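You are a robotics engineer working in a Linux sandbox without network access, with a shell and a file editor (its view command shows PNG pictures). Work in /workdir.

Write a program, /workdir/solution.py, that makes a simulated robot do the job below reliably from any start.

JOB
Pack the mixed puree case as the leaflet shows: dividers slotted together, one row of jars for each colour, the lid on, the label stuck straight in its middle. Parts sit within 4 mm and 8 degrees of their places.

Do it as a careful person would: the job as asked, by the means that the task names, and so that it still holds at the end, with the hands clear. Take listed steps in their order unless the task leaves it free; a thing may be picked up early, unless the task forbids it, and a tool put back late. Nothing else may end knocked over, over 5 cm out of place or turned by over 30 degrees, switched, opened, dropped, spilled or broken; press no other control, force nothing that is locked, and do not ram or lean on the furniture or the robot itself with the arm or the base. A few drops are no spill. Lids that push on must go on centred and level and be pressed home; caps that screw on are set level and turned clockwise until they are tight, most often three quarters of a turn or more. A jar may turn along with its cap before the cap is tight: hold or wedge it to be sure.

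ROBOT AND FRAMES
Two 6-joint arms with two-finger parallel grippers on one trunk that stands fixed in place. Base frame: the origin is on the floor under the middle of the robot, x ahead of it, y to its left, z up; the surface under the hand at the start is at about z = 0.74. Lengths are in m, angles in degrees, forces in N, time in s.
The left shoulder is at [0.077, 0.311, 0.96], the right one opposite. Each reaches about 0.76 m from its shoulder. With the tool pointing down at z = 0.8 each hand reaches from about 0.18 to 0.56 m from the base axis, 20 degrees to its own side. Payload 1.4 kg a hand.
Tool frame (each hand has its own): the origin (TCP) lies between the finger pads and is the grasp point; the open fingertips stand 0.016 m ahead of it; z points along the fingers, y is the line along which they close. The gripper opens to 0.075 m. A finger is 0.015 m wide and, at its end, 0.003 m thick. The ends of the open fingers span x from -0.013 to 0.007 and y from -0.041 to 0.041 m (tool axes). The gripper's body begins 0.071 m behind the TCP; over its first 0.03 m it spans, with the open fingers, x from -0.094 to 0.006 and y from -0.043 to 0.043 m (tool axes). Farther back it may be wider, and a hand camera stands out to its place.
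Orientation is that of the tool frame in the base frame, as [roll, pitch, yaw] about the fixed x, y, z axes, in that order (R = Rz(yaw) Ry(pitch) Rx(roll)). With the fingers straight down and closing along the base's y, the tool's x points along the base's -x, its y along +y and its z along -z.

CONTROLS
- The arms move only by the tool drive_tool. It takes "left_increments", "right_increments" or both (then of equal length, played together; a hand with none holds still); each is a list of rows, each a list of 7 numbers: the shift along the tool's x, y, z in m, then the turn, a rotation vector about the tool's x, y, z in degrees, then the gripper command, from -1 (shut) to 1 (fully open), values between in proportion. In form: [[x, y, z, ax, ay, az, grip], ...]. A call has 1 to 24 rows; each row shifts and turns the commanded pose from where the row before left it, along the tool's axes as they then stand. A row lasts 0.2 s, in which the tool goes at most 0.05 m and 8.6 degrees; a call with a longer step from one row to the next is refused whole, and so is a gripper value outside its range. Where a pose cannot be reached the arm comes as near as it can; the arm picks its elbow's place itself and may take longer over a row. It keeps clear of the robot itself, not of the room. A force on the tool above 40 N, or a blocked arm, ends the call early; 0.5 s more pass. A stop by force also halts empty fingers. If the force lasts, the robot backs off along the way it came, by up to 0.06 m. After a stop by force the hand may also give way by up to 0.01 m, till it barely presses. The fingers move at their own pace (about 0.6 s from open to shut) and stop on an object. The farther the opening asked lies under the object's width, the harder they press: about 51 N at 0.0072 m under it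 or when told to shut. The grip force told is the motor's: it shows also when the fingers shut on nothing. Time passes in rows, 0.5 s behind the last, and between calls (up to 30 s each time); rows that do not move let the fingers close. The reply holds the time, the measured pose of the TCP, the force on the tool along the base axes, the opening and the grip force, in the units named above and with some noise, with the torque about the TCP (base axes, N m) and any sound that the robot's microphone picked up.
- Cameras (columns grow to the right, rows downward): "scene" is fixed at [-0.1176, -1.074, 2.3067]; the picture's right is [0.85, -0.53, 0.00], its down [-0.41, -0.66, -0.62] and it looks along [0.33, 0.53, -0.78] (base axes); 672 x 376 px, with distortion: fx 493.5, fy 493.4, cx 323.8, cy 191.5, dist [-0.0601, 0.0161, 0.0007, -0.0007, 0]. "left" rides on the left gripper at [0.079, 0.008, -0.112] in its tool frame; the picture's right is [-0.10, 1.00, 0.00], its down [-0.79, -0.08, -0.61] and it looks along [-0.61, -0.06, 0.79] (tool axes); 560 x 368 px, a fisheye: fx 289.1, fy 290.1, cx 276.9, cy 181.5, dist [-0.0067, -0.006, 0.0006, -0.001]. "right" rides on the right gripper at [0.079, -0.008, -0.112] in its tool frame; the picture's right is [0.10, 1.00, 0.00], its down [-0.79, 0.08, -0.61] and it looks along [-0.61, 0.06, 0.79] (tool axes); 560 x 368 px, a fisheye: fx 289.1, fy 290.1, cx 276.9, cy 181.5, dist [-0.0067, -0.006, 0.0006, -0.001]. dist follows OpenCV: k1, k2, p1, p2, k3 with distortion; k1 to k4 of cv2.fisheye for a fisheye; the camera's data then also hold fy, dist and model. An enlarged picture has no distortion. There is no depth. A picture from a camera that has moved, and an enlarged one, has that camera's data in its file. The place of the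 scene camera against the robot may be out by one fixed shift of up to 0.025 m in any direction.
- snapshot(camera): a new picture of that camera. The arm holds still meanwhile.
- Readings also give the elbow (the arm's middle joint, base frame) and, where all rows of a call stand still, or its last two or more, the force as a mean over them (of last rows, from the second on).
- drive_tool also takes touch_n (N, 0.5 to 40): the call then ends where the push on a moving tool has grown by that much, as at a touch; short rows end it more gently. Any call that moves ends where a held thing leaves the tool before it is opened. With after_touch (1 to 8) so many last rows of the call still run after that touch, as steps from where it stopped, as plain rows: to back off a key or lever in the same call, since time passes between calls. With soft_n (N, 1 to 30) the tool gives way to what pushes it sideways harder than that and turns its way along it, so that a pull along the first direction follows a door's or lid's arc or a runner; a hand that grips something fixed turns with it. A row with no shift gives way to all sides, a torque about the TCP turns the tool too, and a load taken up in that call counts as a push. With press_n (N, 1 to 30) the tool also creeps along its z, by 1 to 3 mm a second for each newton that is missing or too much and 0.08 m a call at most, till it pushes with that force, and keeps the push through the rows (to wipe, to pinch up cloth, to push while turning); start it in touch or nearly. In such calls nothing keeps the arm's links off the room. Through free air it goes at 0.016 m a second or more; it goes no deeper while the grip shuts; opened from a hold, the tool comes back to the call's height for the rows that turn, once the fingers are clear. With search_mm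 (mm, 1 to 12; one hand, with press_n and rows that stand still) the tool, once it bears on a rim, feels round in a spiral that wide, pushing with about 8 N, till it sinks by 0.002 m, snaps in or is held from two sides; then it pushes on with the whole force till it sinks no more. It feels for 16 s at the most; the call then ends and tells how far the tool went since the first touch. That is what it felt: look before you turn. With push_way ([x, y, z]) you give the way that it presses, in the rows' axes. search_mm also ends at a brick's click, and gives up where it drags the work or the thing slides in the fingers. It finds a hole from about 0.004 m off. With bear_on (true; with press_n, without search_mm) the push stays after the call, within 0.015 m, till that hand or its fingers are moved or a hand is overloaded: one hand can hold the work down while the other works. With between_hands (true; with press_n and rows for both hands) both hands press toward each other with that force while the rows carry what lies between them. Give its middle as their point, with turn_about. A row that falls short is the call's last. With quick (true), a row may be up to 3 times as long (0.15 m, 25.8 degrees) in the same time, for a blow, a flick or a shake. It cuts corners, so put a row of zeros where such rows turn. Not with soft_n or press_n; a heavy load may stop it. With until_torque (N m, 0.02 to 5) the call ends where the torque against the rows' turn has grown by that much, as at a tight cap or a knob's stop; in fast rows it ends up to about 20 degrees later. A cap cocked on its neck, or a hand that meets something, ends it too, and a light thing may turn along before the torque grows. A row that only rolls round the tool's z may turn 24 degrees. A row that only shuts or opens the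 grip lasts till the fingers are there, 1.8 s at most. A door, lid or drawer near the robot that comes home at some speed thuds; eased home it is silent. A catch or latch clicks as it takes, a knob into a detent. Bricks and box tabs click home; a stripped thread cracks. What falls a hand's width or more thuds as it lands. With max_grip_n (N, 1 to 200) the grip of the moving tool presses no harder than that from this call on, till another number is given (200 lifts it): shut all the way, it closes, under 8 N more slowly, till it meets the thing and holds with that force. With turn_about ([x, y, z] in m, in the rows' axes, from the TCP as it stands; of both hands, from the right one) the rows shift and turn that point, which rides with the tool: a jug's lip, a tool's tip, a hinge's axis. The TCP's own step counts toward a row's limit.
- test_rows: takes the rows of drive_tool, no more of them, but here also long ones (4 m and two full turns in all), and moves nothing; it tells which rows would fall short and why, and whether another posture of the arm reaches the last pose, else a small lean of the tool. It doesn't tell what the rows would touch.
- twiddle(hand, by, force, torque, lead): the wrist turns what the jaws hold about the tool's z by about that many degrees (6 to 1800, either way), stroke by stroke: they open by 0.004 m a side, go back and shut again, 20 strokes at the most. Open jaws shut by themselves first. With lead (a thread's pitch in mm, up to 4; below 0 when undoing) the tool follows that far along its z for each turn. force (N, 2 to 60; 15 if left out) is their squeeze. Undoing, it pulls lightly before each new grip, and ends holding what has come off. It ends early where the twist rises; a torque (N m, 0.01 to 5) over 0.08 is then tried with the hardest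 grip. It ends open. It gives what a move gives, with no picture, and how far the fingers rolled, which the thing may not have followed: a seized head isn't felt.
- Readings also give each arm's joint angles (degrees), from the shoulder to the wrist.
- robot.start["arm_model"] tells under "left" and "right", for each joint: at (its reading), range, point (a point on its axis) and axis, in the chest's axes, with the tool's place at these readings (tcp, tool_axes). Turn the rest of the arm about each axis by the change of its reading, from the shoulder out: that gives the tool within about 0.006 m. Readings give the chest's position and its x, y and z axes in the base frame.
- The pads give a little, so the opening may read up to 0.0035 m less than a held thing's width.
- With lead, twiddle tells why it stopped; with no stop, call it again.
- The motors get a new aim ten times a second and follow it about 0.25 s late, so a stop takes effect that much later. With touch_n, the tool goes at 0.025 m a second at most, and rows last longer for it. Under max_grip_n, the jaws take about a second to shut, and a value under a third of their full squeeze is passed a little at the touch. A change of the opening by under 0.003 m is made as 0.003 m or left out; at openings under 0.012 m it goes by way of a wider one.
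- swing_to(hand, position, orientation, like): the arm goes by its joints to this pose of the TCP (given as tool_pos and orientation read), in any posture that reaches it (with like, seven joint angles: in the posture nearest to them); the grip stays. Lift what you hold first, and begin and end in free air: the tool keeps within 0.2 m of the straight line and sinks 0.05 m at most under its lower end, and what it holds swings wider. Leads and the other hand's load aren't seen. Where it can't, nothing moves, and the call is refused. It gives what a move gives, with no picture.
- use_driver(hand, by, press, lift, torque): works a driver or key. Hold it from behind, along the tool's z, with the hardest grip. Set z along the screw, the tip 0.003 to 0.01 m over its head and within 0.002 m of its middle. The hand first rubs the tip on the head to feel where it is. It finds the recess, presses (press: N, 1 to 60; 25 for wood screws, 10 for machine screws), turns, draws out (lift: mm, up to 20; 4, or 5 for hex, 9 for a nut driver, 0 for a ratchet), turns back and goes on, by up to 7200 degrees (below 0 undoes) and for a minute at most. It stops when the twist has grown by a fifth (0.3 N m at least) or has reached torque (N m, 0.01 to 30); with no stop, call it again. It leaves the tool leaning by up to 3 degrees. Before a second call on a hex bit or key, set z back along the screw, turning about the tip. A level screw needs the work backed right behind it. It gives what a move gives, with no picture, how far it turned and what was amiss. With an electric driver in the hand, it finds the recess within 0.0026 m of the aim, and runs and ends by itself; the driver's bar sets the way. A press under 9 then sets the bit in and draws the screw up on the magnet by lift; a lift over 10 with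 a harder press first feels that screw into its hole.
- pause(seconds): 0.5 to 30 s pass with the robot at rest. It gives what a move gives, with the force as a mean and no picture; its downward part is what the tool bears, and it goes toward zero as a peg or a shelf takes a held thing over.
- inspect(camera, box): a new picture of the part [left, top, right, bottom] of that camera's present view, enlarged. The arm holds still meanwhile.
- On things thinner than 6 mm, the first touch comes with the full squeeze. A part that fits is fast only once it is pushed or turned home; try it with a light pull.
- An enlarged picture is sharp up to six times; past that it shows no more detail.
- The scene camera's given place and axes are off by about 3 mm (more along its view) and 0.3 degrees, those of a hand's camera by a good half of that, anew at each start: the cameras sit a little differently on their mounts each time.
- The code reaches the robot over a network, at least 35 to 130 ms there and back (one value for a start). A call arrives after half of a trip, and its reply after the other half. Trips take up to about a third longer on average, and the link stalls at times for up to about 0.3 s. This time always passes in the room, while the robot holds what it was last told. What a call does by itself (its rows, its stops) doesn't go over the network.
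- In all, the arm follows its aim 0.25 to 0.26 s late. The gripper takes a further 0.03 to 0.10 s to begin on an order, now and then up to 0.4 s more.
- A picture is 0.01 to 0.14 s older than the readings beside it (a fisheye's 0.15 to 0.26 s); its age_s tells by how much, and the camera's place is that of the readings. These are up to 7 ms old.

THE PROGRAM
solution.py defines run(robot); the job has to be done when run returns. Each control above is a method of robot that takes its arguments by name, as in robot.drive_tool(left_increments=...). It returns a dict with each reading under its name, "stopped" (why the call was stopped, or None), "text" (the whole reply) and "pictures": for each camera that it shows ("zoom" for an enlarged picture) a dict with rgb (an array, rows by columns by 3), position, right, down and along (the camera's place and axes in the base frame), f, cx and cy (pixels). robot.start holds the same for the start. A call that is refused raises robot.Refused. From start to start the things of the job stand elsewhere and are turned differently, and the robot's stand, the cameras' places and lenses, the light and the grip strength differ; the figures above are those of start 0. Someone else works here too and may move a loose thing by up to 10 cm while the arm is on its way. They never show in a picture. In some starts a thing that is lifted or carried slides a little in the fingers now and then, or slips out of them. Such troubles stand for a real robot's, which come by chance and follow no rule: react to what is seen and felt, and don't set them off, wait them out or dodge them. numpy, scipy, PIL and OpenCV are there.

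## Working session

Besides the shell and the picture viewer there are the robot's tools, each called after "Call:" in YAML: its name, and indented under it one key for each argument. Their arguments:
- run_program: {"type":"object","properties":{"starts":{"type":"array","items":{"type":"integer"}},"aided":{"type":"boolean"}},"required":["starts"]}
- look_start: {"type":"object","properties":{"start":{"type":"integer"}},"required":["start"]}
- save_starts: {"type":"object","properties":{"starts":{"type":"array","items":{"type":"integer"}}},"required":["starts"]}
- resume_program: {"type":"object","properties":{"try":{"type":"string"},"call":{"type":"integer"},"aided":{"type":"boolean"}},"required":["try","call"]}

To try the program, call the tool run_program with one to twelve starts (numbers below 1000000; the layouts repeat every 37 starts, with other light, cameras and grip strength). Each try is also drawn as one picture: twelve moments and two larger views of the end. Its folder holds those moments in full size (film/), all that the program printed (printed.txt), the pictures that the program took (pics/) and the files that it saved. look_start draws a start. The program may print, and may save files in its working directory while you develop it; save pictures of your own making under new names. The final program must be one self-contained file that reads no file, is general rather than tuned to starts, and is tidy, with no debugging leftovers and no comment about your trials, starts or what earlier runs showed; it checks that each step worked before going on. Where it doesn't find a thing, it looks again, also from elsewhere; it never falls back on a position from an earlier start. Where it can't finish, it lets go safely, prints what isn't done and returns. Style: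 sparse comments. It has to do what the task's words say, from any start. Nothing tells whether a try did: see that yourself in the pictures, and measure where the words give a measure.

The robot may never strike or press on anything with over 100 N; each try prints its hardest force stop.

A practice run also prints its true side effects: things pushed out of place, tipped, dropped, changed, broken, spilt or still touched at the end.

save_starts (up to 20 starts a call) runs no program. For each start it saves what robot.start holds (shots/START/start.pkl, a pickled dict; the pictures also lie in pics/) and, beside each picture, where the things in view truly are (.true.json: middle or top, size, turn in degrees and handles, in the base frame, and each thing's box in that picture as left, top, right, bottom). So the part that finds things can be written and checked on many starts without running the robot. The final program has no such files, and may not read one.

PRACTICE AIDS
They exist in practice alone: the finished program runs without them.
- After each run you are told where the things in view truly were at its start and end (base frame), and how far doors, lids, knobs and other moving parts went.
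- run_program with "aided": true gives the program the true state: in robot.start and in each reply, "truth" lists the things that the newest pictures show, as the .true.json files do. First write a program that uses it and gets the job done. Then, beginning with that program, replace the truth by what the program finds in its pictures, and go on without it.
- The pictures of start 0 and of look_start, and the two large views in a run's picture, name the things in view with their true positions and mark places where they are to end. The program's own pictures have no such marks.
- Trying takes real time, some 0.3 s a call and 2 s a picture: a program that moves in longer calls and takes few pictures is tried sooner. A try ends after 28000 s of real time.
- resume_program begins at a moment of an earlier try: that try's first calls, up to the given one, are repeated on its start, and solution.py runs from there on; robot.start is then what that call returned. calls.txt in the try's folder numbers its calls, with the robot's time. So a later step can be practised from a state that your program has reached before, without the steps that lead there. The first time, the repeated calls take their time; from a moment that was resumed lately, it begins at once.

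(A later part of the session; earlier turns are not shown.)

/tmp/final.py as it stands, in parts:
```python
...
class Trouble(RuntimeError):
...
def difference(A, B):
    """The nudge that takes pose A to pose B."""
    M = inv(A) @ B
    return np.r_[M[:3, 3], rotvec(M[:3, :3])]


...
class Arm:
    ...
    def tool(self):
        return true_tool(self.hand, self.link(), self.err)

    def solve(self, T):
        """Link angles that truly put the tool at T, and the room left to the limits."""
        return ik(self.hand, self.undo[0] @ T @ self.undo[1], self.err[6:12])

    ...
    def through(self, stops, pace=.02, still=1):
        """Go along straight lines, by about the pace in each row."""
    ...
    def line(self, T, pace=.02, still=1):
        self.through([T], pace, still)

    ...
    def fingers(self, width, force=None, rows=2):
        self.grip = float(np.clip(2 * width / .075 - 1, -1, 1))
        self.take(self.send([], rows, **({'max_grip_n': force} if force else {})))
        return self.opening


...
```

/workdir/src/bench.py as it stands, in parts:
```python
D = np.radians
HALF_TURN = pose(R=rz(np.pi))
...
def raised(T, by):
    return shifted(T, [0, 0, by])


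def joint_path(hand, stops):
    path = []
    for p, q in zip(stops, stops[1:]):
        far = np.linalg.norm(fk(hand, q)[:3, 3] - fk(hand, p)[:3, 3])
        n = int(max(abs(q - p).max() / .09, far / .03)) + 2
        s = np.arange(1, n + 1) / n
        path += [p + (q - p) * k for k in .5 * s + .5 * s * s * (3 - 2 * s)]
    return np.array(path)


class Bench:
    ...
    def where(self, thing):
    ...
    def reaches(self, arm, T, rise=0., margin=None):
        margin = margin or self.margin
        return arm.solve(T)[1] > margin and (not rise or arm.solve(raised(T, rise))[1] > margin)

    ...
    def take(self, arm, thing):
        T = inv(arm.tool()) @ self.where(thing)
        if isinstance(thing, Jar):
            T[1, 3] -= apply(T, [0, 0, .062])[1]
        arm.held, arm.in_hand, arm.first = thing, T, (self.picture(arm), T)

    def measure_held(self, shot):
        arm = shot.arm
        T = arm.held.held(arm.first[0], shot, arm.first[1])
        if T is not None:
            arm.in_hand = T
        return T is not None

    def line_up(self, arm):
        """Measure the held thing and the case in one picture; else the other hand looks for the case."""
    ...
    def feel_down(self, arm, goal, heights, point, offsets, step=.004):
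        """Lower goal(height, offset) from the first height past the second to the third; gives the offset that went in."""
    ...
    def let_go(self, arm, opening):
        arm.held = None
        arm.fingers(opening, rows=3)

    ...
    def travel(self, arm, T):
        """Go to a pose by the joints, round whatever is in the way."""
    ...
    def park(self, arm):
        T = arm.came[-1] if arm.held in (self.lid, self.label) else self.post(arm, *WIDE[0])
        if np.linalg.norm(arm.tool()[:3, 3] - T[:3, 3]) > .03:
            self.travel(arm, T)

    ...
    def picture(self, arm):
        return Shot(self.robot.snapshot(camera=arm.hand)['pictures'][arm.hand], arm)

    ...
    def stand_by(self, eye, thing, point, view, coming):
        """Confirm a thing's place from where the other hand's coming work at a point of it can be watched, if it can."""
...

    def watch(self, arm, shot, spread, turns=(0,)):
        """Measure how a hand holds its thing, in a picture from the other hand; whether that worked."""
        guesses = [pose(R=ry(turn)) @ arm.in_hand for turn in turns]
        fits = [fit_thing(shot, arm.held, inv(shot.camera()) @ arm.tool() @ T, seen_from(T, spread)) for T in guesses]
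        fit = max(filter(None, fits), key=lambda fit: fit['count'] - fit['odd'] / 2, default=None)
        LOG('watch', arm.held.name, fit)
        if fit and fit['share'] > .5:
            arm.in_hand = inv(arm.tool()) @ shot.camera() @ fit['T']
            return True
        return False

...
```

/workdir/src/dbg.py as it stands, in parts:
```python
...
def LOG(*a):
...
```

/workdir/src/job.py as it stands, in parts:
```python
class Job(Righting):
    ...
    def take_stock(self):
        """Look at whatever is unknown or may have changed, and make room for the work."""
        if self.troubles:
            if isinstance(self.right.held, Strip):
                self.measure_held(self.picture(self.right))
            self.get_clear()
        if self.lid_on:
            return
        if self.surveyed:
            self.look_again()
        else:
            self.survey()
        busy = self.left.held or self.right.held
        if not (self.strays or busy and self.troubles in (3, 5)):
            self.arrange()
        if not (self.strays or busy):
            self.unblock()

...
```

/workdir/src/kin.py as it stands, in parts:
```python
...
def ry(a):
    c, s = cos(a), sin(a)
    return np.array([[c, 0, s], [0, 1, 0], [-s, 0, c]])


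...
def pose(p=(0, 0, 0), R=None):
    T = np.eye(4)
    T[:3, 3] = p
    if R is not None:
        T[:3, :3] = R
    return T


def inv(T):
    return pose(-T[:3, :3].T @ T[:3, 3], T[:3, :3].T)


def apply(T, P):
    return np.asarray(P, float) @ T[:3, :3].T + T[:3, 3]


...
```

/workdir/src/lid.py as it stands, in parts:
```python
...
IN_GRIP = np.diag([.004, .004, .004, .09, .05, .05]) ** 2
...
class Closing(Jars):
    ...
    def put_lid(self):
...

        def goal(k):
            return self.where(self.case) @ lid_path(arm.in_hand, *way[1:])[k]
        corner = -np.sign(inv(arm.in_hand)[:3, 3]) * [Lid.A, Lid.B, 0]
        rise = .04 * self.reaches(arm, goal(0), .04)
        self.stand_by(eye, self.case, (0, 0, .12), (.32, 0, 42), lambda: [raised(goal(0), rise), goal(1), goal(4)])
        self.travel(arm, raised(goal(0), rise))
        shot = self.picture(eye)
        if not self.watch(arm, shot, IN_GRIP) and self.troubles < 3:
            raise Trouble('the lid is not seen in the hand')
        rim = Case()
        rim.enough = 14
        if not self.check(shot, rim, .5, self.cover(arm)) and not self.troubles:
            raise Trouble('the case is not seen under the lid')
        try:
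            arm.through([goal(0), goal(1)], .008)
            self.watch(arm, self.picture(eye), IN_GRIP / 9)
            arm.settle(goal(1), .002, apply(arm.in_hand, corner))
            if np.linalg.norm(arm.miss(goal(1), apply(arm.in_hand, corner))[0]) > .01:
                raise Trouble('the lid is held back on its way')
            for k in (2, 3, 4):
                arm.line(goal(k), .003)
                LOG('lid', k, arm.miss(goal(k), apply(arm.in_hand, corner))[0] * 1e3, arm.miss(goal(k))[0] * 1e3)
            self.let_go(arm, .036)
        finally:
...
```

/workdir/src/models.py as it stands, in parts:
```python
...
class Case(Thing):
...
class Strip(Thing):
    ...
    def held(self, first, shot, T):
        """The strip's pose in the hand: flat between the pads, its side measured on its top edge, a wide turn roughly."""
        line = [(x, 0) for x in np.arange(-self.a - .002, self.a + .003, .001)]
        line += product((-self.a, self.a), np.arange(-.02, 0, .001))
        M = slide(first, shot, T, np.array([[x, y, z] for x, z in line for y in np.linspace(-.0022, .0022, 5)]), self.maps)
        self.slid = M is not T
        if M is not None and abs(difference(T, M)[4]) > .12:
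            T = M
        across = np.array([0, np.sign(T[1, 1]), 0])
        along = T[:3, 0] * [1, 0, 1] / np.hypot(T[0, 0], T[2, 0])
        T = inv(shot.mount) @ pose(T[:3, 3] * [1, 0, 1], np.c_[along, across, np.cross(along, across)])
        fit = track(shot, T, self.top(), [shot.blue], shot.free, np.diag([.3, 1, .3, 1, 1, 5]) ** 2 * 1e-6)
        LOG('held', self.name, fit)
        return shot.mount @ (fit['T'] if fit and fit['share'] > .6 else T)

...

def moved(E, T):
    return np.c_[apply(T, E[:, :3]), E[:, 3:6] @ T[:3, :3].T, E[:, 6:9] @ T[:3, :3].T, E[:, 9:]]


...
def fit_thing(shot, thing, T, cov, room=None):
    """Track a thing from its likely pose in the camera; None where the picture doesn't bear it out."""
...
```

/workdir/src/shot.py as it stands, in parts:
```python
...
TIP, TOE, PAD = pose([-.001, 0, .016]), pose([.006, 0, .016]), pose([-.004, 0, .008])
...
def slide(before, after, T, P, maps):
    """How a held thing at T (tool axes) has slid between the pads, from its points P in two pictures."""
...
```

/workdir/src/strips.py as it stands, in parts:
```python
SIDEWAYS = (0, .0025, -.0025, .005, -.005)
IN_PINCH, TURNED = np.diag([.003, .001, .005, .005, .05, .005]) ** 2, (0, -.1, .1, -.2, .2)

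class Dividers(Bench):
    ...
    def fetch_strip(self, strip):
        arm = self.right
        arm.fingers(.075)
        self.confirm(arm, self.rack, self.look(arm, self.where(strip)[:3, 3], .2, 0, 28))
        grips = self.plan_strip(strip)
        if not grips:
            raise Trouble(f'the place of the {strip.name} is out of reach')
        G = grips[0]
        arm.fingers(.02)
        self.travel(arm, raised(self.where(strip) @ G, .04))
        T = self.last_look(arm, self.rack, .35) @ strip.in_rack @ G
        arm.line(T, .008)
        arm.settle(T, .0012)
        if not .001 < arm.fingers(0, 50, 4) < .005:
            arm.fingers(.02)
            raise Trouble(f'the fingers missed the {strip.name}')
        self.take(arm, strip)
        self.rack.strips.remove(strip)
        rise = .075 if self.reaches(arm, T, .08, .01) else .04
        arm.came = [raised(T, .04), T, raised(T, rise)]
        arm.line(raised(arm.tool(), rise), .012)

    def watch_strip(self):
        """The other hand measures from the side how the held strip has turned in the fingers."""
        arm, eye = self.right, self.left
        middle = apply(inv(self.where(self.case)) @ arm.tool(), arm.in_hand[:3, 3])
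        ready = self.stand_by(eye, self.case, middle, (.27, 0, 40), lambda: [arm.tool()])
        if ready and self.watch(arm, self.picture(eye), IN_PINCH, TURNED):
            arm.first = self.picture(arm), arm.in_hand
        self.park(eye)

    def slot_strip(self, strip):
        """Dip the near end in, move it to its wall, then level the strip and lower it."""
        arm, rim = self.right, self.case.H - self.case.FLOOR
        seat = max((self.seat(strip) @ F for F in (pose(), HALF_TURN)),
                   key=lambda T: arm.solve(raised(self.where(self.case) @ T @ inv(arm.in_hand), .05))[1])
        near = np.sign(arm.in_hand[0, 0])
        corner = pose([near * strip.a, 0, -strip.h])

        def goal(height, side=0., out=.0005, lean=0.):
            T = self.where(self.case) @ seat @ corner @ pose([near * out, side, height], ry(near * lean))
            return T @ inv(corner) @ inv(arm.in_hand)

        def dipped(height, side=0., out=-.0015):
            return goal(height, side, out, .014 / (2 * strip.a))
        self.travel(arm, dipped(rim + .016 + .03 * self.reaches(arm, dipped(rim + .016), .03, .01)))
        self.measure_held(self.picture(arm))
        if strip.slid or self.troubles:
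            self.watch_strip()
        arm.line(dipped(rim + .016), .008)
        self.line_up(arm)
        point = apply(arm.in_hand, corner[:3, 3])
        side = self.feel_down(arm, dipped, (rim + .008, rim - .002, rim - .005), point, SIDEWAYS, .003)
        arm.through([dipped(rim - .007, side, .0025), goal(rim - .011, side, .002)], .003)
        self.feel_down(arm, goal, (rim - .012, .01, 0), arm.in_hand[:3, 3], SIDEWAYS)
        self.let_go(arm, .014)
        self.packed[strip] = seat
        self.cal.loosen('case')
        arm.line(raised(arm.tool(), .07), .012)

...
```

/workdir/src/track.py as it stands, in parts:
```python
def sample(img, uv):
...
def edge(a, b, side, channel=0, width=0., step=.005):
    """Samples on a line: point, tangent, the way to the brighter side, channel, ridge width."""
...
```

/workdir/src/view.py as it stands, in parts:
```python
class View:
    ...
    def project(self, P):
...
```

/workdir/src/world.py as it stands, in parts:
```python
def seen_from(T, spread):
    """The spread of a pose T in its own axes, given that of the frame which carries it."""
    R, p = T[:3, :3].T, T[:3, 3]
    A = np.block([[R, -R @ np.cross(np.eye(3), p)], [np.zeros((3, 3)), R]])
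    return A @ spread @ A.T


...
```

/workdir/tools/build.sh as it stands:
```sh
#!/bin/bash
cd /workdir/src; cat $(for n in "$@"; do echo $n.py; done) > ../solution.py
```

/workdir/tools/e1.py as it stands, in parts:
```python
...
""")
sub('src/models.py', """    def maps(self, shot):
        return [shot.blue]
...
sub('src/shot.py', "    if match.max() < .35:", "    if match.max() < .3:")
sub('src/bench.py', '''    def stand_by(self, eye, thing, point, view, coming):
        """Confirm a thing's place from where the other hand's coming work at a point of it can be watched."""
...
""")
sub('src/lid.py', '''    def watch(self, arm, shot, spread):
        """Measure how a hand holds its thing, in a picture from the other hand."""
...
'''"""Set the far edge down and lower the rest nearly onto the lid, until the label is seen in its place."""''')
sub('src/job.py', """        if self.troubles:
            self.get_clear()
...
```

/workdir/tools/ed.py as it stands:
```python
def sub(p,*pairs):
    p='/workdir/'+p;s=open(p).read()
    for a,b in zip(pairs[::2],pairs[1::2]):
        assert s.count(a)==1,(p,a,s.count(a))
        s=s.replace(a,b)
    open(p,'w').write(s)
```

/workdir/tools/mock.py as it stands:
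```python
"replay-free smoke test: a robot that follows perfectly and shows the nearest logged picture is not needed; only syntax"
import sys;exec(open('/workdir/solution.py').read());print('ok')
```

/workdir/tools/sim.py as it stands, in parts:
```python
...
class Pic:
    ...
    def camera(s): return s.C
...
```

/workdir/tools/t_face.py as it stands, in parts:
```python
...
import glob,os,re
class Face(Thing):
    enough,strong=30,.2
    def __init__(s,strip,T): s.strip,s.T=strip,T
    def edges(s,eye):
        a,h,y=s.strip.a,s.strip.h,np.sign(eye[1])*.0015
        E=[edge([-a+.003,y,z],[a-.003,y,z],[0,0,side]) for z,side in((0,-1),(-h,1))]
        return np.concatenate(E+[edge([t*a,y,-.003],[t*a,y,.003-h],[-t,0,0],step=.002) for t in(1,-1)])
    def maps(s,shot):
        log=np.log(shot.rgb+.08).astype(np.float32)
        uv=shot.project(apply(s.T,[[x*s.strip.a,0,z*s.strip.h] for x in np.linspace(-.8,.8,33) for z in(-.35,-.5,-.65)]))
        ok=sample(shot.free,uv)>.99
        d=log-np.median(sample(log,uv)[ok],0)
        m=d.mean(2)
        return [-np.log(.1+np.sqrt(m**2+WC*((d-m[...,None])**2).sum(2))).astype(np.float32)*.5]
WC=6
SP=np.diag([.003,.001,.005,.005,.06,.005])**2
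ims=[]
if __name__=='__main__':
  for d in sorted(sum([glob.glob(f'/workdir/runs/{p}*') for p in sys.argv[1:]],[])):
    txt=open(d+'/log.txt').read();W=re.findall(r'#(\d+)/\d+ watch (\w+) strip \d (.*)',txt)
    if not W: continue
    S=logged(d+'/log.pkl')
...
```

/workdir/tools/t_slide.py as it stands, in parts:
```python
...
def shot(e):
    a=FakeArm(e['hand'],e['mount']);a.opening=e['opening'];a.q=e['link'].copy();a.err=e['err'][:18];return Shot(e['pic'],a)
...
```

View /tmp/m.png

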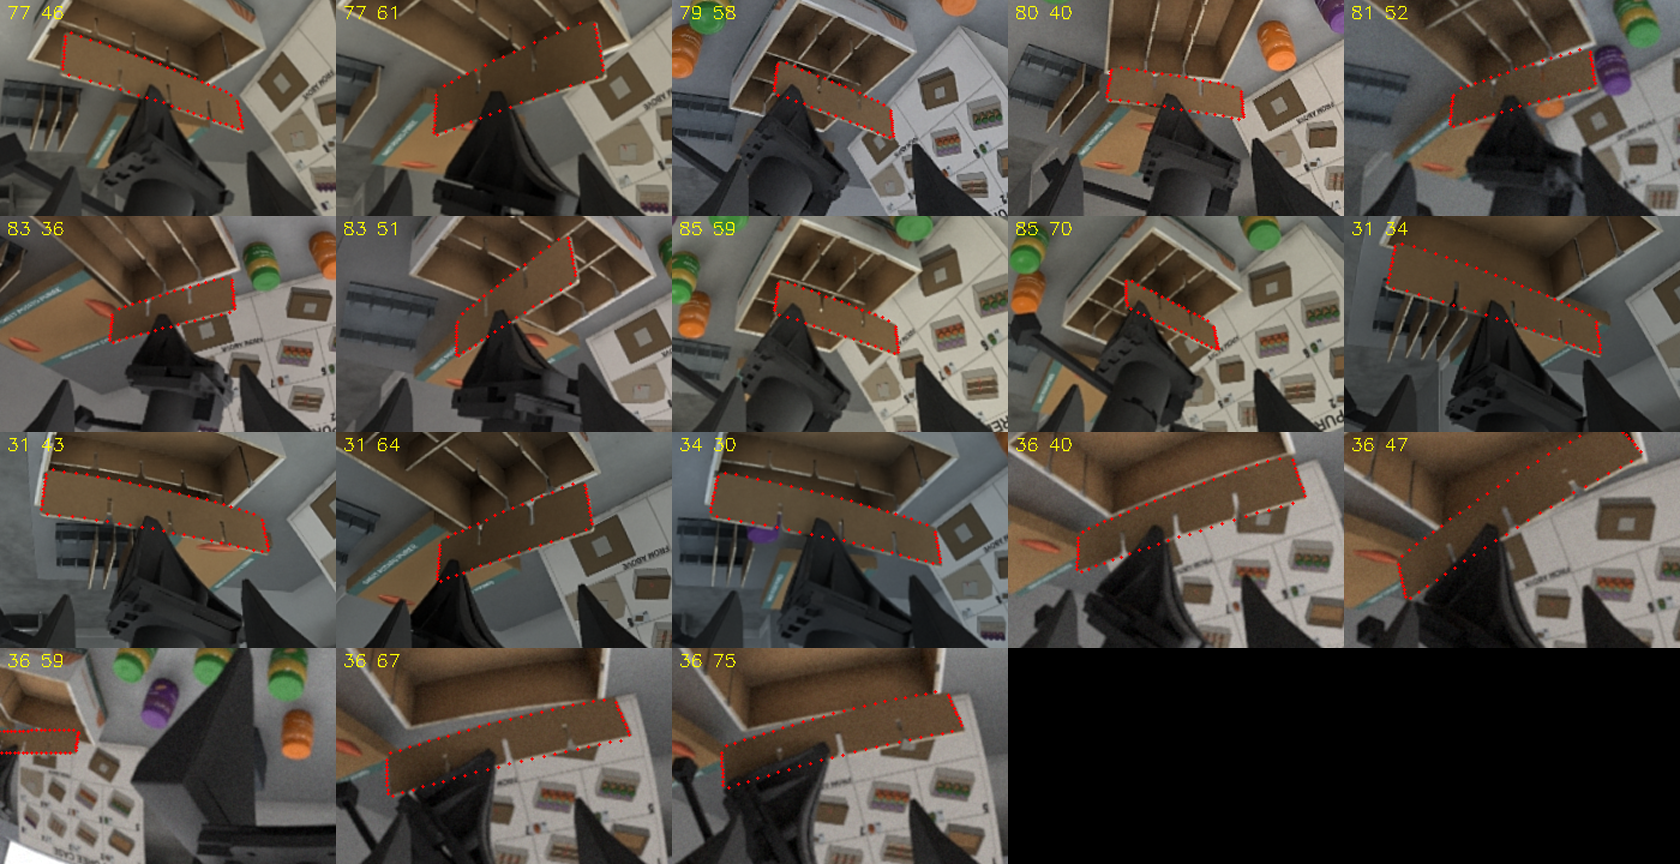

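```bash
cd /workdir; grep -E "note (caught|trouble).*strip" runs/06[0-8]*/log.txt runs/070_start3[014]/log.txt | sed 's/runs.//; s/.log.txt:/ /' | cut -c1-100; cd tools; python t_face.py 063 064 066 068 | cut -c1-175 | awk '{print $1,$2,$3,$5,$8,$9,$10,$11,$12,$17,$18,$NF}' | awk '$6<0.7 || 1' | head -50
```

```text
062_start77 #48/182 note caught long strip 2 0.06084 0
062_start85 #39/165 note caught long strip 2 0.06813 0
062_start85 #45/225 note caught short strip 1 0.06841 0
062_start85 #45/248 note caught short strip 1 0.02282 2.5
062_start85 #60/361 note caught short strip 3 0.02233 0
062_start85 #60/372 note caught short strip 3 0.02179 2.5
062_start85 #60/382 note caught short strip 3 0.02246 -2.5
062_start85 #60/392 note caught short strip 3 0.02233 5
062_start85 #60/404 note caught short strip 3 0.02158 -5
062_start85 #60/405 note trouble the short strip 3 is caught on its way
063_start20 #46/172 note caught long strip 2 0.06495 0
063_start22 #33/117 note caught long strip 1 0.0683 0
063_start24 #33/136 note caught long strip 2 0.05911 0
063_start24 #33/157 note caught long strip 2 0.03347 2.5
063_start24 #33/168 note caught long strip 2 0.03155 -2.5
064_start57 #34/104 note caught long strip 1 0.06523 0
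064_start57 #34/113 note caught long strip 1 0.06393 2.5
064_start57 #34/126 note caught long strip 1 0.06425 -2.5
064_start57 #34/137 note caught long strip 1 0.06021 5
064_start57 #34/151 note caught long strip 1 0.05504 -5
064_start57 #34/152 note trouble the long strip 1 is caught on its way
064_start89 #53/265 note caught short strip 2 0.06879 0
066_start113 #26/74 note caught long strip 1 0.06549 0
066_start114 #45/176 note caught long strip 2 0.06023 0
066_start114 #45/191 note caught long strip 2 0.0567 2.5
066_start114 #45/218 note caught long strip 2 0.03778 -2.5
066_start114 #45/232 note caught long strip 2 0.03558 5
066_start114 #45/242 note caught long strip 2 0.03677 -5
066_start114 #45/243 note trouble the long strip 2 is caught on its way
066_start62 #33/109 note caught long strip 1 0.06598 0
068_start120 #38/178 note caught short strip 1 0.06416 0
063_start20 38 long n37/43 0.4 3.4] [0. 0.3 0. odd 2.2 -3.5
063_start21 30 long n33/42 0.1 0.2] [ 0. -0.5 0.97 odd -3.4
063_start22 40 long n18/43 1. -0.1 4.2] [ 0. 0.92 odd -3.6
063_start23 34 long n37/43 0.1 -0.3] [ 0. -0.3 0.82 odd -3.4
063_start23 55 short n33/39 0.3 -0.4 2. ] [ n87 0.89 -4.9
063_start26 42 short n30/39 0.5 -0.1 0.1] [ 0. n81 0.84 -4.8
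064_start57 32 long n25/42 n105 0.89 odd 2.3 case -3.1 true p
064_start57 40 long n24/44 n91 0.76 odd 2.2 case 4.7 true prior
064_start58 48 short n22/39 n76 0.78 odd 2.2 case -4.3 true pr
064_start60 52 long n35/43 n85 0.73 odd 3.1 case -4.9 true prio
064_start86 40 short n30/40 n90 0.93 odd 2.4 case -4.2 true p
064_start89 34 long n15/41 n64 0.56 odd 1.1 case -2.6 true -1.9
064_start90 40 long n29/42 n100 0.85 odd 6.6 case -0.1 true p
064_start92 30 long n29/45 n88 0.73 odd 1.1 case -2.7 true pr
066_start111 24 long n13/42 n72 0.63 odd 1.9 case -3.1 true pri
066_start111 32 long n22/42 n97 0.84 odd 1.2 case -0.6 true pri
066_start113 24 long n35/43 n106 0.90 odd 3.3 case -3.9 true 0.8
066_start113 33 long n32/42 n108 0.92 odd 0.8 case -4.1 true 0.8
066_start114 55 long n34/41 n109 0.93 odd 3.0 case 3.4 true prio
066_start114 76 short n19/38 n66 0.69 odd 1.7 case -5.8 true p
066_start115 44 long n36/43 n87 0.74 odd 2.4 case -4.5 true 0.4
066_start62 46 short n25/38 n84 0.87 odd 3.7 case -4.3 true pri
066_start62 55 short n23/39 n72 0.74 odd 0.9 case -4.8 true p
066_start62 64 short n30/37 n68 0.75 odd 2.1 case -4.4 true pr
066_start91 28 long n27/41 n87 0.78 odd 5.1 case -4.2 true prio
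066_start96 40 long n19/43 n110 0.92 odd 3.0 case -0.8 true p
068_start116 34 long n25/42 n98 0.85 odd 1.6 case -0.7 | -3.5
068_start118 40 short n39/39 n88 0.91 odd 4.0 case -4.5 | -5.1
068_start118 55 short n32/38 n60 0.62 odd 1.9 case -4.6 | -4.9
068_start119 42 short n25/39 n68 0.69 odd 1.1 case -4.3 | -4.8
068_start120 36 short n23/35 n77 0.83 odd 0.6 case -5.2 | -5.0
068_start122 56 short n21/39 n88 0.91 odd 1.0 case -4.7 | 12.8
068_start123 28 long n39/42 n94 0.82 odd 3.6 case 0.2 | -3.3
068_start95 30 long n29/42 n93 0.80 odd 2.4 case -4.3 | -3.6
068_start95 45 short n30/39 n83 0.85 odd 1.9 case -4.9 | -5.2
068_start97 46 short n37/39 n76 0.78 odd 3.7 case -3.0 | -4.8
068_start98 28 long n27/43 n91 0.79 odd 1.8 case 0.7 | -3.3
```

View /tmp/m.png

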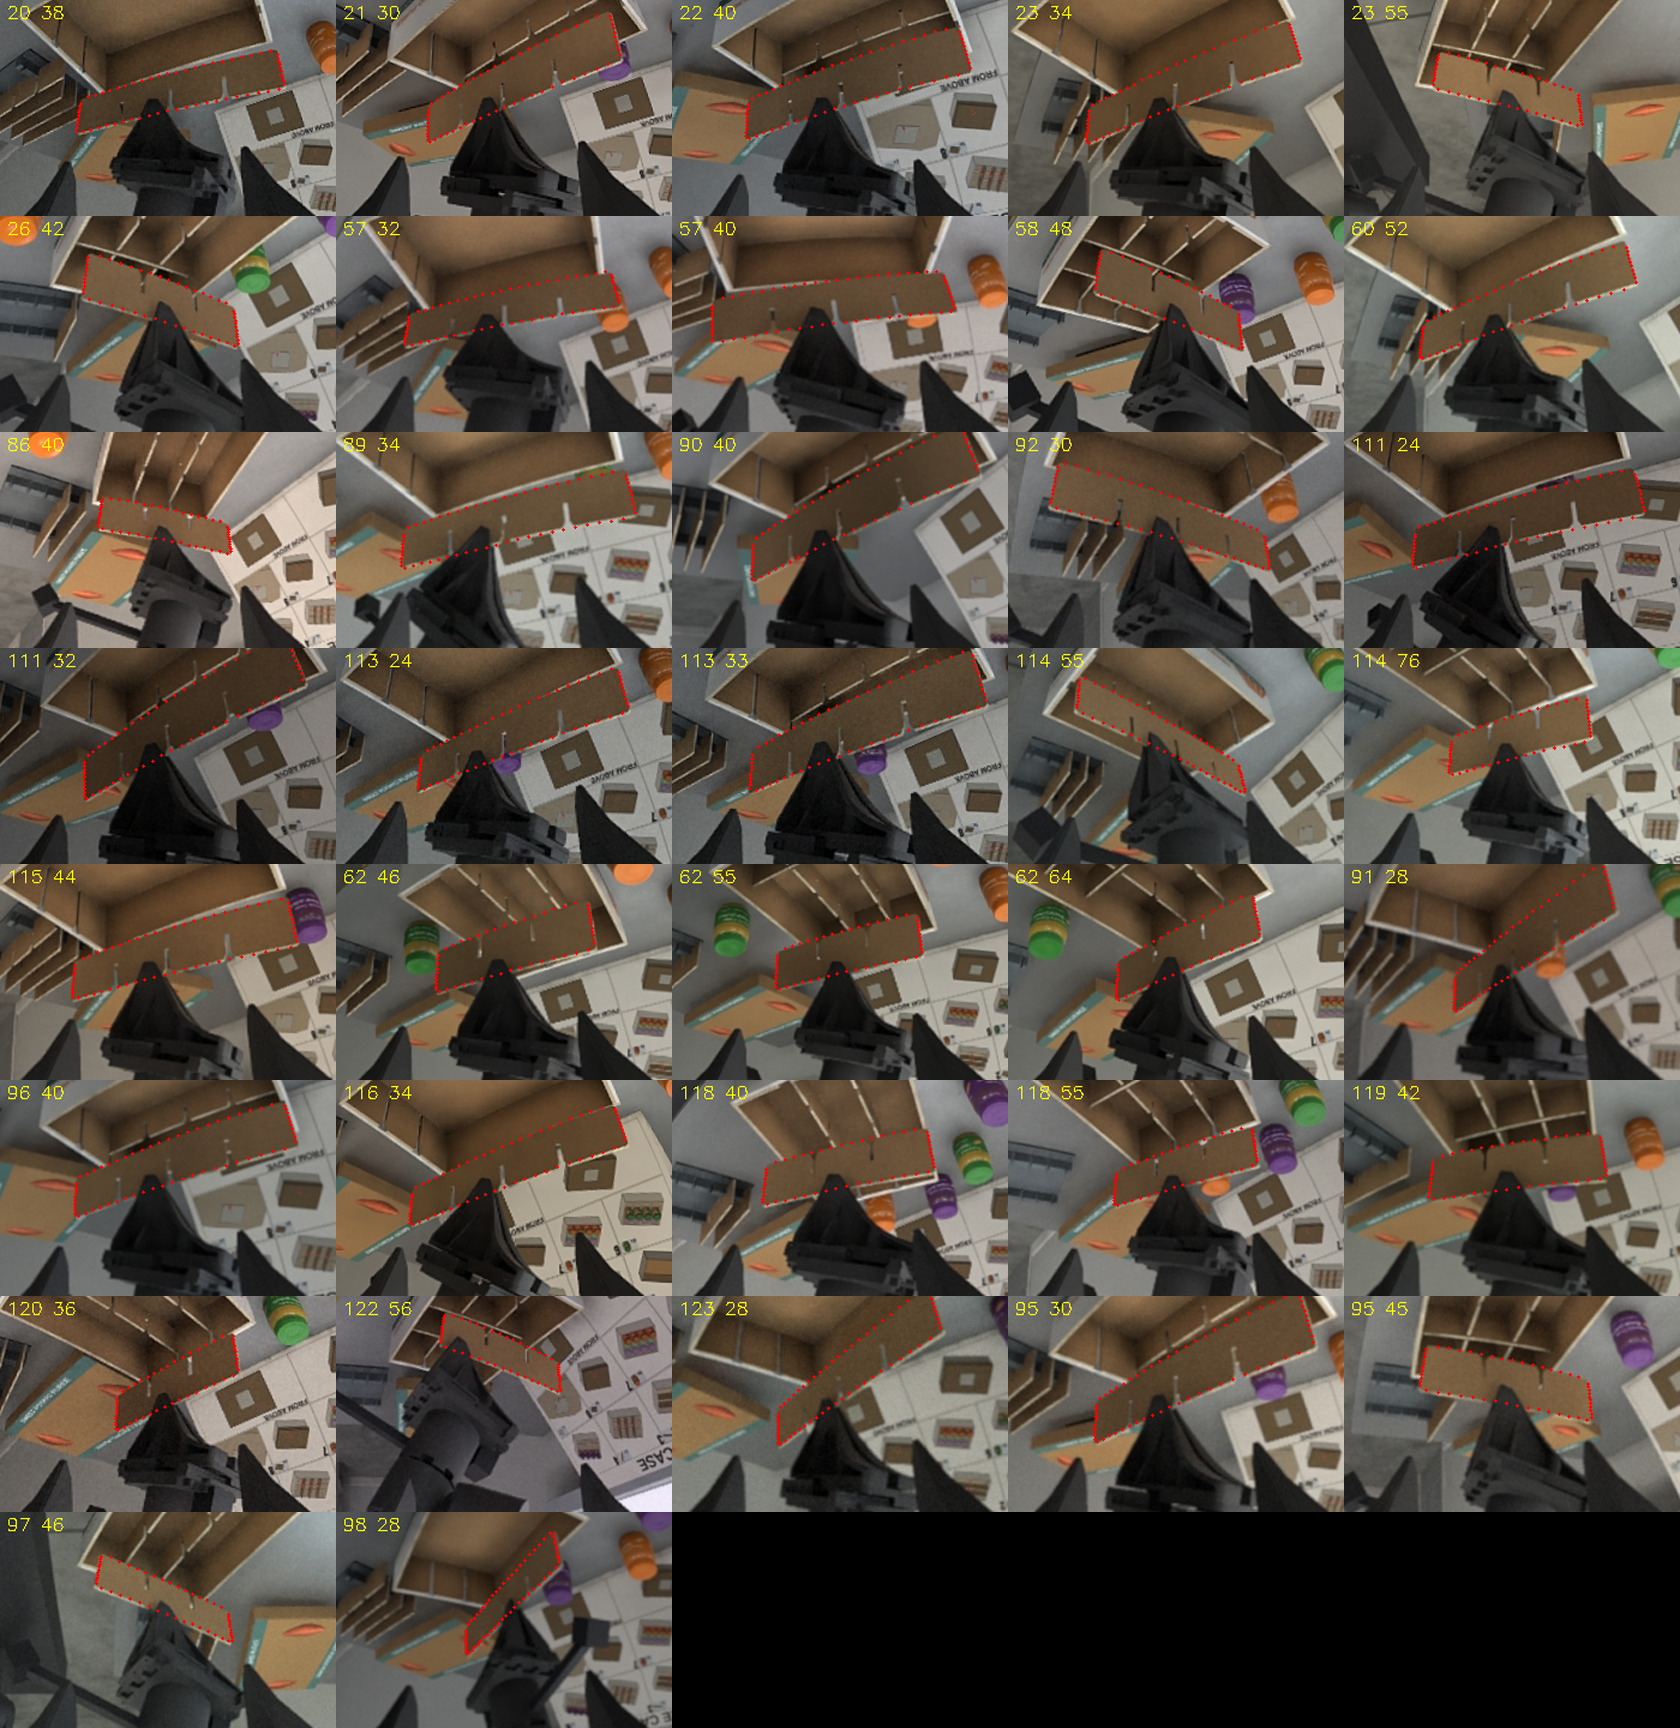

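```bash
cd /workdir/tools; cat > /tmp/e.py <<'E'
from ed import sub
sub('src/models.py',
'''        """The strip's pose in the hand: flat between the pads, its side measured on its top edge, a wide turn roughly."""
''','''        """The strip's pose in the hand: flat between the pads, its side measured on its top edge. Notes a slide."""
''',
'''        M = slide(first, shot, T, np.array([[x, y, z] for x, z in line for y in np.linspace(-.0022, .0022, 5)]), self.maps)
        self.slid = M is not T
        if M is not None and abs(difference(T, M)[4]) > .12:
            T = M
''','''        points = np.array([[x, y, z] for x, z in line for y in np.linspace(-.0022, .0022, 5)])
        self.slid = slide(first, shot, T, points, self.maps) is not T
''',
'''def moved(E, T):''','''class Face(Thing):
    """The side of a held strip, told from what lies behind it by its colour below the fingertips."""
    name, strong = 'face', .2

    def __init__(self, strip, T, in_hand):
        self.a, self.h = strip.a, strip.h
        xs = np.clip(inv(in_hand)[0, 3] + np.linspace(-.035, .035, 29), .008 - self.a, self.a - .008)
        self.patch = apply(T @ in_hand, [[x, 0, z] for x in xs for z in (-.024, -.03, -.036)])

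    def edges(self, eye):
        a, h, y = self.a, self.h, np.sign(eye[1]) * .0015
        E = [edge([.003 - a, y, z], [a - .003, y, z], [0, 0, side]) for z, side in ((0, -1), (-h, 1))]
        return np.concatenate(E + [edge([s * a, y, -.003], [s * a, y, .003 - h], [-s, 0, 0], step=.002) for s in (1, -1)])

    def maps(self, shot):
        log = np.log(shot.rgb + .08)
        d = log - np.median(sample(log, shot.project(apply(inv(shot.camera()), self.patch))), 0)
        return [-.5 * np.log(.1 + np.sqrt(d.mean(2) ** 2 + 18 * d.var(2)))]


def moved(E, T):''')
sub('src/bench.py',
'''    def watch(self, arm, shot, spread, turns=(0,)):
        """Measure how a hand holds its thing, in a picture from the other hand; whether that worked."""
        guesses = [pose(R=ry(turn)) @ arm.in_hand for turn in turns]
        fits = [fit_thing(shot, arm.held, inv(shot.camera()) @ arm.tool() @ T, seen_from(T, spread)) for T in guesses]
''','''    def watch(self, arm, shot, model, spread, turns=(0,)):
        """Measure how a hand holds its thing, in a picture from the other hand; whether that worked."""
        guesses = [pivoted(arm.in_hand, turn) for turn in turns]
        fits = [fit_thing(shot, model, inv(shot.camera()) @ arm.tool() @ T, seen_from(T, spread)) for T in guesses]
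''',
'''def joint_path(hand, stops):''','''def pivoted(in_hand, turn):
    """A held thing's pose after a turn between the pads."""
    return PAD @ pose(R=ry(turn * np.sign(in_hand[1, 1]))) @ inv(PAD) @ in_hand


def joint_path(hand, stops):''')
sub('src/lid.py','self.watch(arm, shot, IN_GRIP)','self.watch(arm, shot, self.lid, IN_GRIP)',
 'self.watch(arm, self.picture(eye), IN_GRIP / 9)','self.watch(arm, self.picture(eye), self.lid, IN_GRIP / 9)')
sub('src/job.py','''            if isinstance(self.right.held, Strip):
                self.measure_held(self.picture(self.right))
''','')
s=open('/workdir/src/strips.py').read()
a,b=s.index('    def watch_strip(self):'),s.index('        self.let_go(arm, .014)')
s=s[:a]+'''    def watch_strip(self, strip):
        """The other hand measures from the side how the held strip has turned in the fingers."""
        arm, eye = self.right, self.left
        middle = apply(inv(self.where(self.case)) @ arm.tool(), arm.in_hand[:3, 3])
        if self.stand_by(eye, self.case, middle, (.27, 0, 40), lambda: [arm.tool()]):
            if self.watch(arm, self.picture(eye), Face(strip, arm.tool(), arm.in_hand), IN_PINCH, TURNED):
                arm.first = self.picture(arm), arm.in_hand
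            elif self.troubles < 2:
                raise Trouble(f'the {strip.name} is not seen in the hand')
        self.park(eye)

    def straighten(self, strip, seat):
        """Press the low end of a badly turned strip on the case's rim, to turn it back; whether that was done."""
        arm = self.right
        turn = difference(self.strip_grip, arm.in_hand)[4]
        level = pivoted(arm.in_hand, -turn)
        T = self.where(self.case) @ pose(R=seat[:3, :3]) @ pose([np.sign(turn) * .015, 0, Case.H + strip.h]) @ inv(level)
        above = raised(T, .015 + .17 * abs(turn))
        if abs(turn) < D(7) or not all(self.reaches(arm, P, margin=.005) for P in (above, T)):
            return False
        LOG('note', 'straighten', np.degrees(turn))
        self.travel(arm, above)
        arm.line(T, .003, 3)
        arm.in_hand = level
        arm.line(above, .008)
        return True

    def slot_strip(self, strip):
        """Dip the near end in, move it to its wall, then level the strip and lower it."""
        arm, rim = self.right, self.case.H - self.case.FLOOR
        seat = max((self.seat(strip) @ F for F in (pose(), HALF_TURN)),
                   key=lambda T: arm.solve(raised(self.where(self.case) @ T @ inv(self.strip_grip), .05))[1])
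        near = np.sign(self.strip_grip[0, 0])
        corner = pose([near * strip.a, 0, -strip.h])

        def goal(height, side=0., out=.0005, lean=0.):
            T = self.where(self.case) @ seat @ corner @ pose([near * out, side, height], ry(near * lean))
            return T @ inv(corner) @ inv(arm.in_hand)

        def dipped(height, side=0., out=-.002):
            return goal(height, side, out, .021 / (2 * strip.a))
        doubt = self.troubles
        for _ in range(4):
            self.travel(arm, dipped(rim + .016 + .03 * self.reaches(arm, dipped(rim + .016), .03, .01)))
            self.measure_held(self.picture(arm))
            if doubt or strip.slid:
                self.watch_strip(strip)
                if doubt := self.straighten(strip, seat):
                    continue
            arm.line(dipped(rim + .016), .008)
            self.line_up(arm)
            if not strip.slid:
                break
        point = apply(arm.in_hand, corner[:3, 3])
        side = self.feel_down(arm, dipped, (rim + .008, rim - .006, rim - .01), point, SIDEWAYS, .003)
        arm.through([dipped(rim - .011, side, .002), goal(rim - .014, side, .002)], .003)
        self.feel_down(arm, goal, (rim - .015, .01, 0), arm.in_hand[:3, 3], SIDEWAYS)
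'''+s[b:]
s=s.replace("IN_PINCH, TURNED = np.diag([.003, .001, .005, .005, .05, .005]) ** 2, (0, -.1, .1, -.2, .2)","IN_PINCH, TURNED = np.diag([.003, .001, .005, .005, .06, .005]) ** 2, np.linspace(-.4, .4, 9)")
s=s.replace("""        self.take(arm, strip)
""","""        self.take(arm, strip)
        self.strip_grip = arm.in_hand
""")
open('/workdir/src/strips.py','w').write(s)
E
PYTHONPATH=. python /tmp/e.py; grep -n "\.watch(\|label_turn\b.*=" ../src/*.py | grep -v "^../src/x" | cut -c1-150; cat ../src/xs.py | head -44; sed -n 1,12p ../src/xt.py
```

```text
../src/label.py:79:        grip, self.label_turn, self.label_dip = self.choose(plans)
../src/lid.py:160:        if not self.watch(arm, shot, self.lid, IN_GRIP) and self.troubles < 3:
../src/lid.py:168:            self.watch(arm, self.picture(eye), self.lid, IN_GRIP / 9)
../src/strips.py:67:            if self.watch(arm, self.picture(eye), Face(strip, arm.tool(), arm.in_hand), IN_PINCH, TURNED):
import pickle
np.set_printoptions(precision=2,suppress=True,linewidth=160)
D=np.radians
def rim(a=.1125,b=.084,h=.075):
    E=[edge([-a+.004,s*b,h],[a-.004,s*b,h],[0,s,0]) for s in (1,-1)]
    for s in (1,-1):
        for y0,y1 in [(-b+.003,-.035),(-.021,.021),(.035,b-.003)]: E.append(edge([s*a,y0,h],[s*a,y1,h],[s,0,0]))
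    return np.concatenate(E)
def look_pose(arm,P,dist,heading,lean):
    R=aim(heading,lean-D(19));ray=np.array([np.sin(lean)*np.cos(heading),np.sin(lean)*np.sin(heading),-np.cos(lean)])
    return pose(P-dist*ray-R@arm.mount[:3,3],R)
def joint_move(arm,T):
    a=arm.q+arm.play;b=arm.solve(T)[0];n=int(abs(b-a).max()/.1+np.linalg.norm(T[:3,3]-arm.tool()[:3,3])/.05)+2
    s=np.arange(1,n+1)/n;s=.5*s+.5*(3*s*s-2*s**3)
    arm.follow([a+(b-a)*k for k in s],still=2)
def run(robot):
    arms={h:Arm(robot,h) for h in SIDE};cal=Calibration(arms);log=[]
    t=[x for x in robot.start['truth'] if x['name']=='puree case'][0]
    Tc=pose(t['centre'][:2]+[.74],rz(D(t['yaw'])));cal.put('case',Tc)
    for h,a in arms.items():
        q=a.q.copy();a.sync();print('sync',np.degrees(a.q-q))
    joint_move(arms['left'],pose([0.28,0.42,0.98],aim(0)))
    a=arms['right'];C=apply(Tc,[0,0,.075]);base=np.arctan2(C[1]+.3,C[0]-.06)
    def see():
        p=robot.snapshot(camera=a.hand)['pictures'][a.hand];s=Shot(p,a)
        T,cov=cal.expect(s,'case');f=track(s,T,rim(),[s.blue],s.free,cov*2)
        print('  see',f['count'],round(f['share'],2),'shift',f['shift'][:3]*1e3,np.degrees(f['shift'][3:]),round(f['odd'],1))
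        cal.learn(s,'case',f);log.append((p,a.opening,s.free));return s,f
    for hd,lean,dist in [(0,28,.3),(55,28,.24),(-50,28,.24),(0,50,.24),(0,22,.18),(80,20,.2),(30,40,.18)]:
        T=look_pose(a,C,dist,base+D(hd),D(lean))
        if a.solve(T)[1]<.05: print('skip');continue
        joint_move(a,T);print('arrive',a.miss(T)[0]*1e3,np.degrees(a.miss(T)[1]).round(2));see()
    print(cal.place('case')[:3,3]*1e3,t['centre'],np.degrees(a.friction))
    rng=np.random.default_rng(0)
    T0=look_pose(a,C,.2,base,D(38));a.fingers(0)
    for k in range(10):
        T=shifted(T0,rng.normal(size=3)*(.002 if k%2 else .01))
        c=robot.pause(seconds=.5)['clock']
        a.line(T);m=a.miss(T)[0]*1e3;ok=a.settle(T)
        print('line',m,'settle',ok,a.miss(T)[0]*1e3,round(robot.pause(seconds=.5)['clock']-c,1));see()
    for k in range(4):
        T=shifted(T,[0,0,-.012]);a.line(T,pace=.006);print('down',a.miss(T)[0]*1e3)
    see()
    pickle.dump(log,open('log.pkl','wb'))


def drops(job, seed, n, over=.6, wrong=()):
    rng = np.random.default_rng(seed)
    for k in range(n):
        jars = [j for j in job.jars if j in job.standing and job.picks(j)]
        if not jars: break
        jar = jars[rng.integers(len(jars))]
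        (arm, tilt), way = min(job.picks(jar).items(), key=lambda kv: kv[1][0])
        def drop():
            job.lift_jar(arm, jar, way[1], tilt)
            if k in wrong:
```

```bash
cd /workdir; ls; ls src tools; wc -l src/*.py; cat tools/b.sh
```

```text
calib.pkl
final_069.py
layouts
pairs.pkl
pics
runs
shots
solution.py
src
start0
tools
src:
arm.py
bench.py
dbg.py
find.py
head.py
jars.py
job.py
kin.py
label.py
lid.py
models.py
right.py
room.py
shift.py
shot.py
stray.py
strips.py
track.py
view.py
world.py
x0.py
x1.py
x2.py
x3.py
x4.py
x5.py
x6.py
xb.py
xh.py
xk.py
xp.py
xr.py
xs.py
xt.py
xv.py

tools:
b.sh
both.sh
brief.sh
build.sh
cal.py
calib.py
dev.py
dims.py
e1.py
ed.py
final.py
lab.sh
mklay.py
mkpairs.py
mock.py
mont.py
ov.py
pics.py
reach.py
res.sh
sim.py
simall.sh
st.py
stubs.py
t_arr.py
t_body.py
t_body2.py
t_body3.py
t_cal.py
t_cal2.py
t_cal3.py
t_case.py
t_cnt.py
t_d.py
t_drop.py
t_f.py
t_face.py
t_find.py
t_fing.py
t_fing2.py
t_flip.py
t_g.py
t_gap.py
t_gap2.py
t_gap3.py
t_held.py
t_inside.py
t_jar.py
t_jar2.py
t_lab.py
t_label.py
t_label2.py
t_label3.py
t_lay.py
t_lid.py
t_lid2.py
t_lid3.py
t_m.py
t_map.py
t_map2.py
t_moved.py
t_p.py
t_packed.py
t_pin.py
t_pin2.py
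t_rack.py
t_res.py
t_right.py
t_self.py
t_self2.py
t_self3.py
t_self4.py
t_sl.py
t_sl2.py
t_slide.py
t_slip.py
t_stray.py
t_strip.py
t_strip2.py
t_tmp.py
t_top.py
t_truth.py
t_vp.py
t_w.py
t_w2.py
t_w3.py
t_w4.py
t_w5.py
zooms.py
   232 src/arm.py
   440 src/bench.py
    71 src/dbg.py
    57 src/find.py
     5 src/head.py
   190 src/jars.py
    98 src/job.py
   108 src/kin.py
   216 src/label.py
   224 src/lid.py
   266 src/models.py
   172 src/right.py
    96 src/room.py
   205 src/shift.py
   128 src/shot.py
    65 src/stray.py
   157 src/strips.py
   113 src/track.py
    32 src/view.py
    87 src/world.py
    30 src/x0.py
    81 src/x1.py
    34 src/x2.py
     0 src/x3.py
    22 src/x4.py
    11 src/x5.py
    39 src/x6.py
    40 src/xb.py
    24 src/xh.py
    32 src/xk.py
    26 src/xp.py
     9 src/xr.py
    44 src/xs.py
    42 src/xt.py
    42 src/xv.py
  3438 total
cd /workdir; tools/build.sh kin view track shot arm world find models room stray bench strips jars lid label shift right job "$@" dbg && python3 tools/mock.py
```

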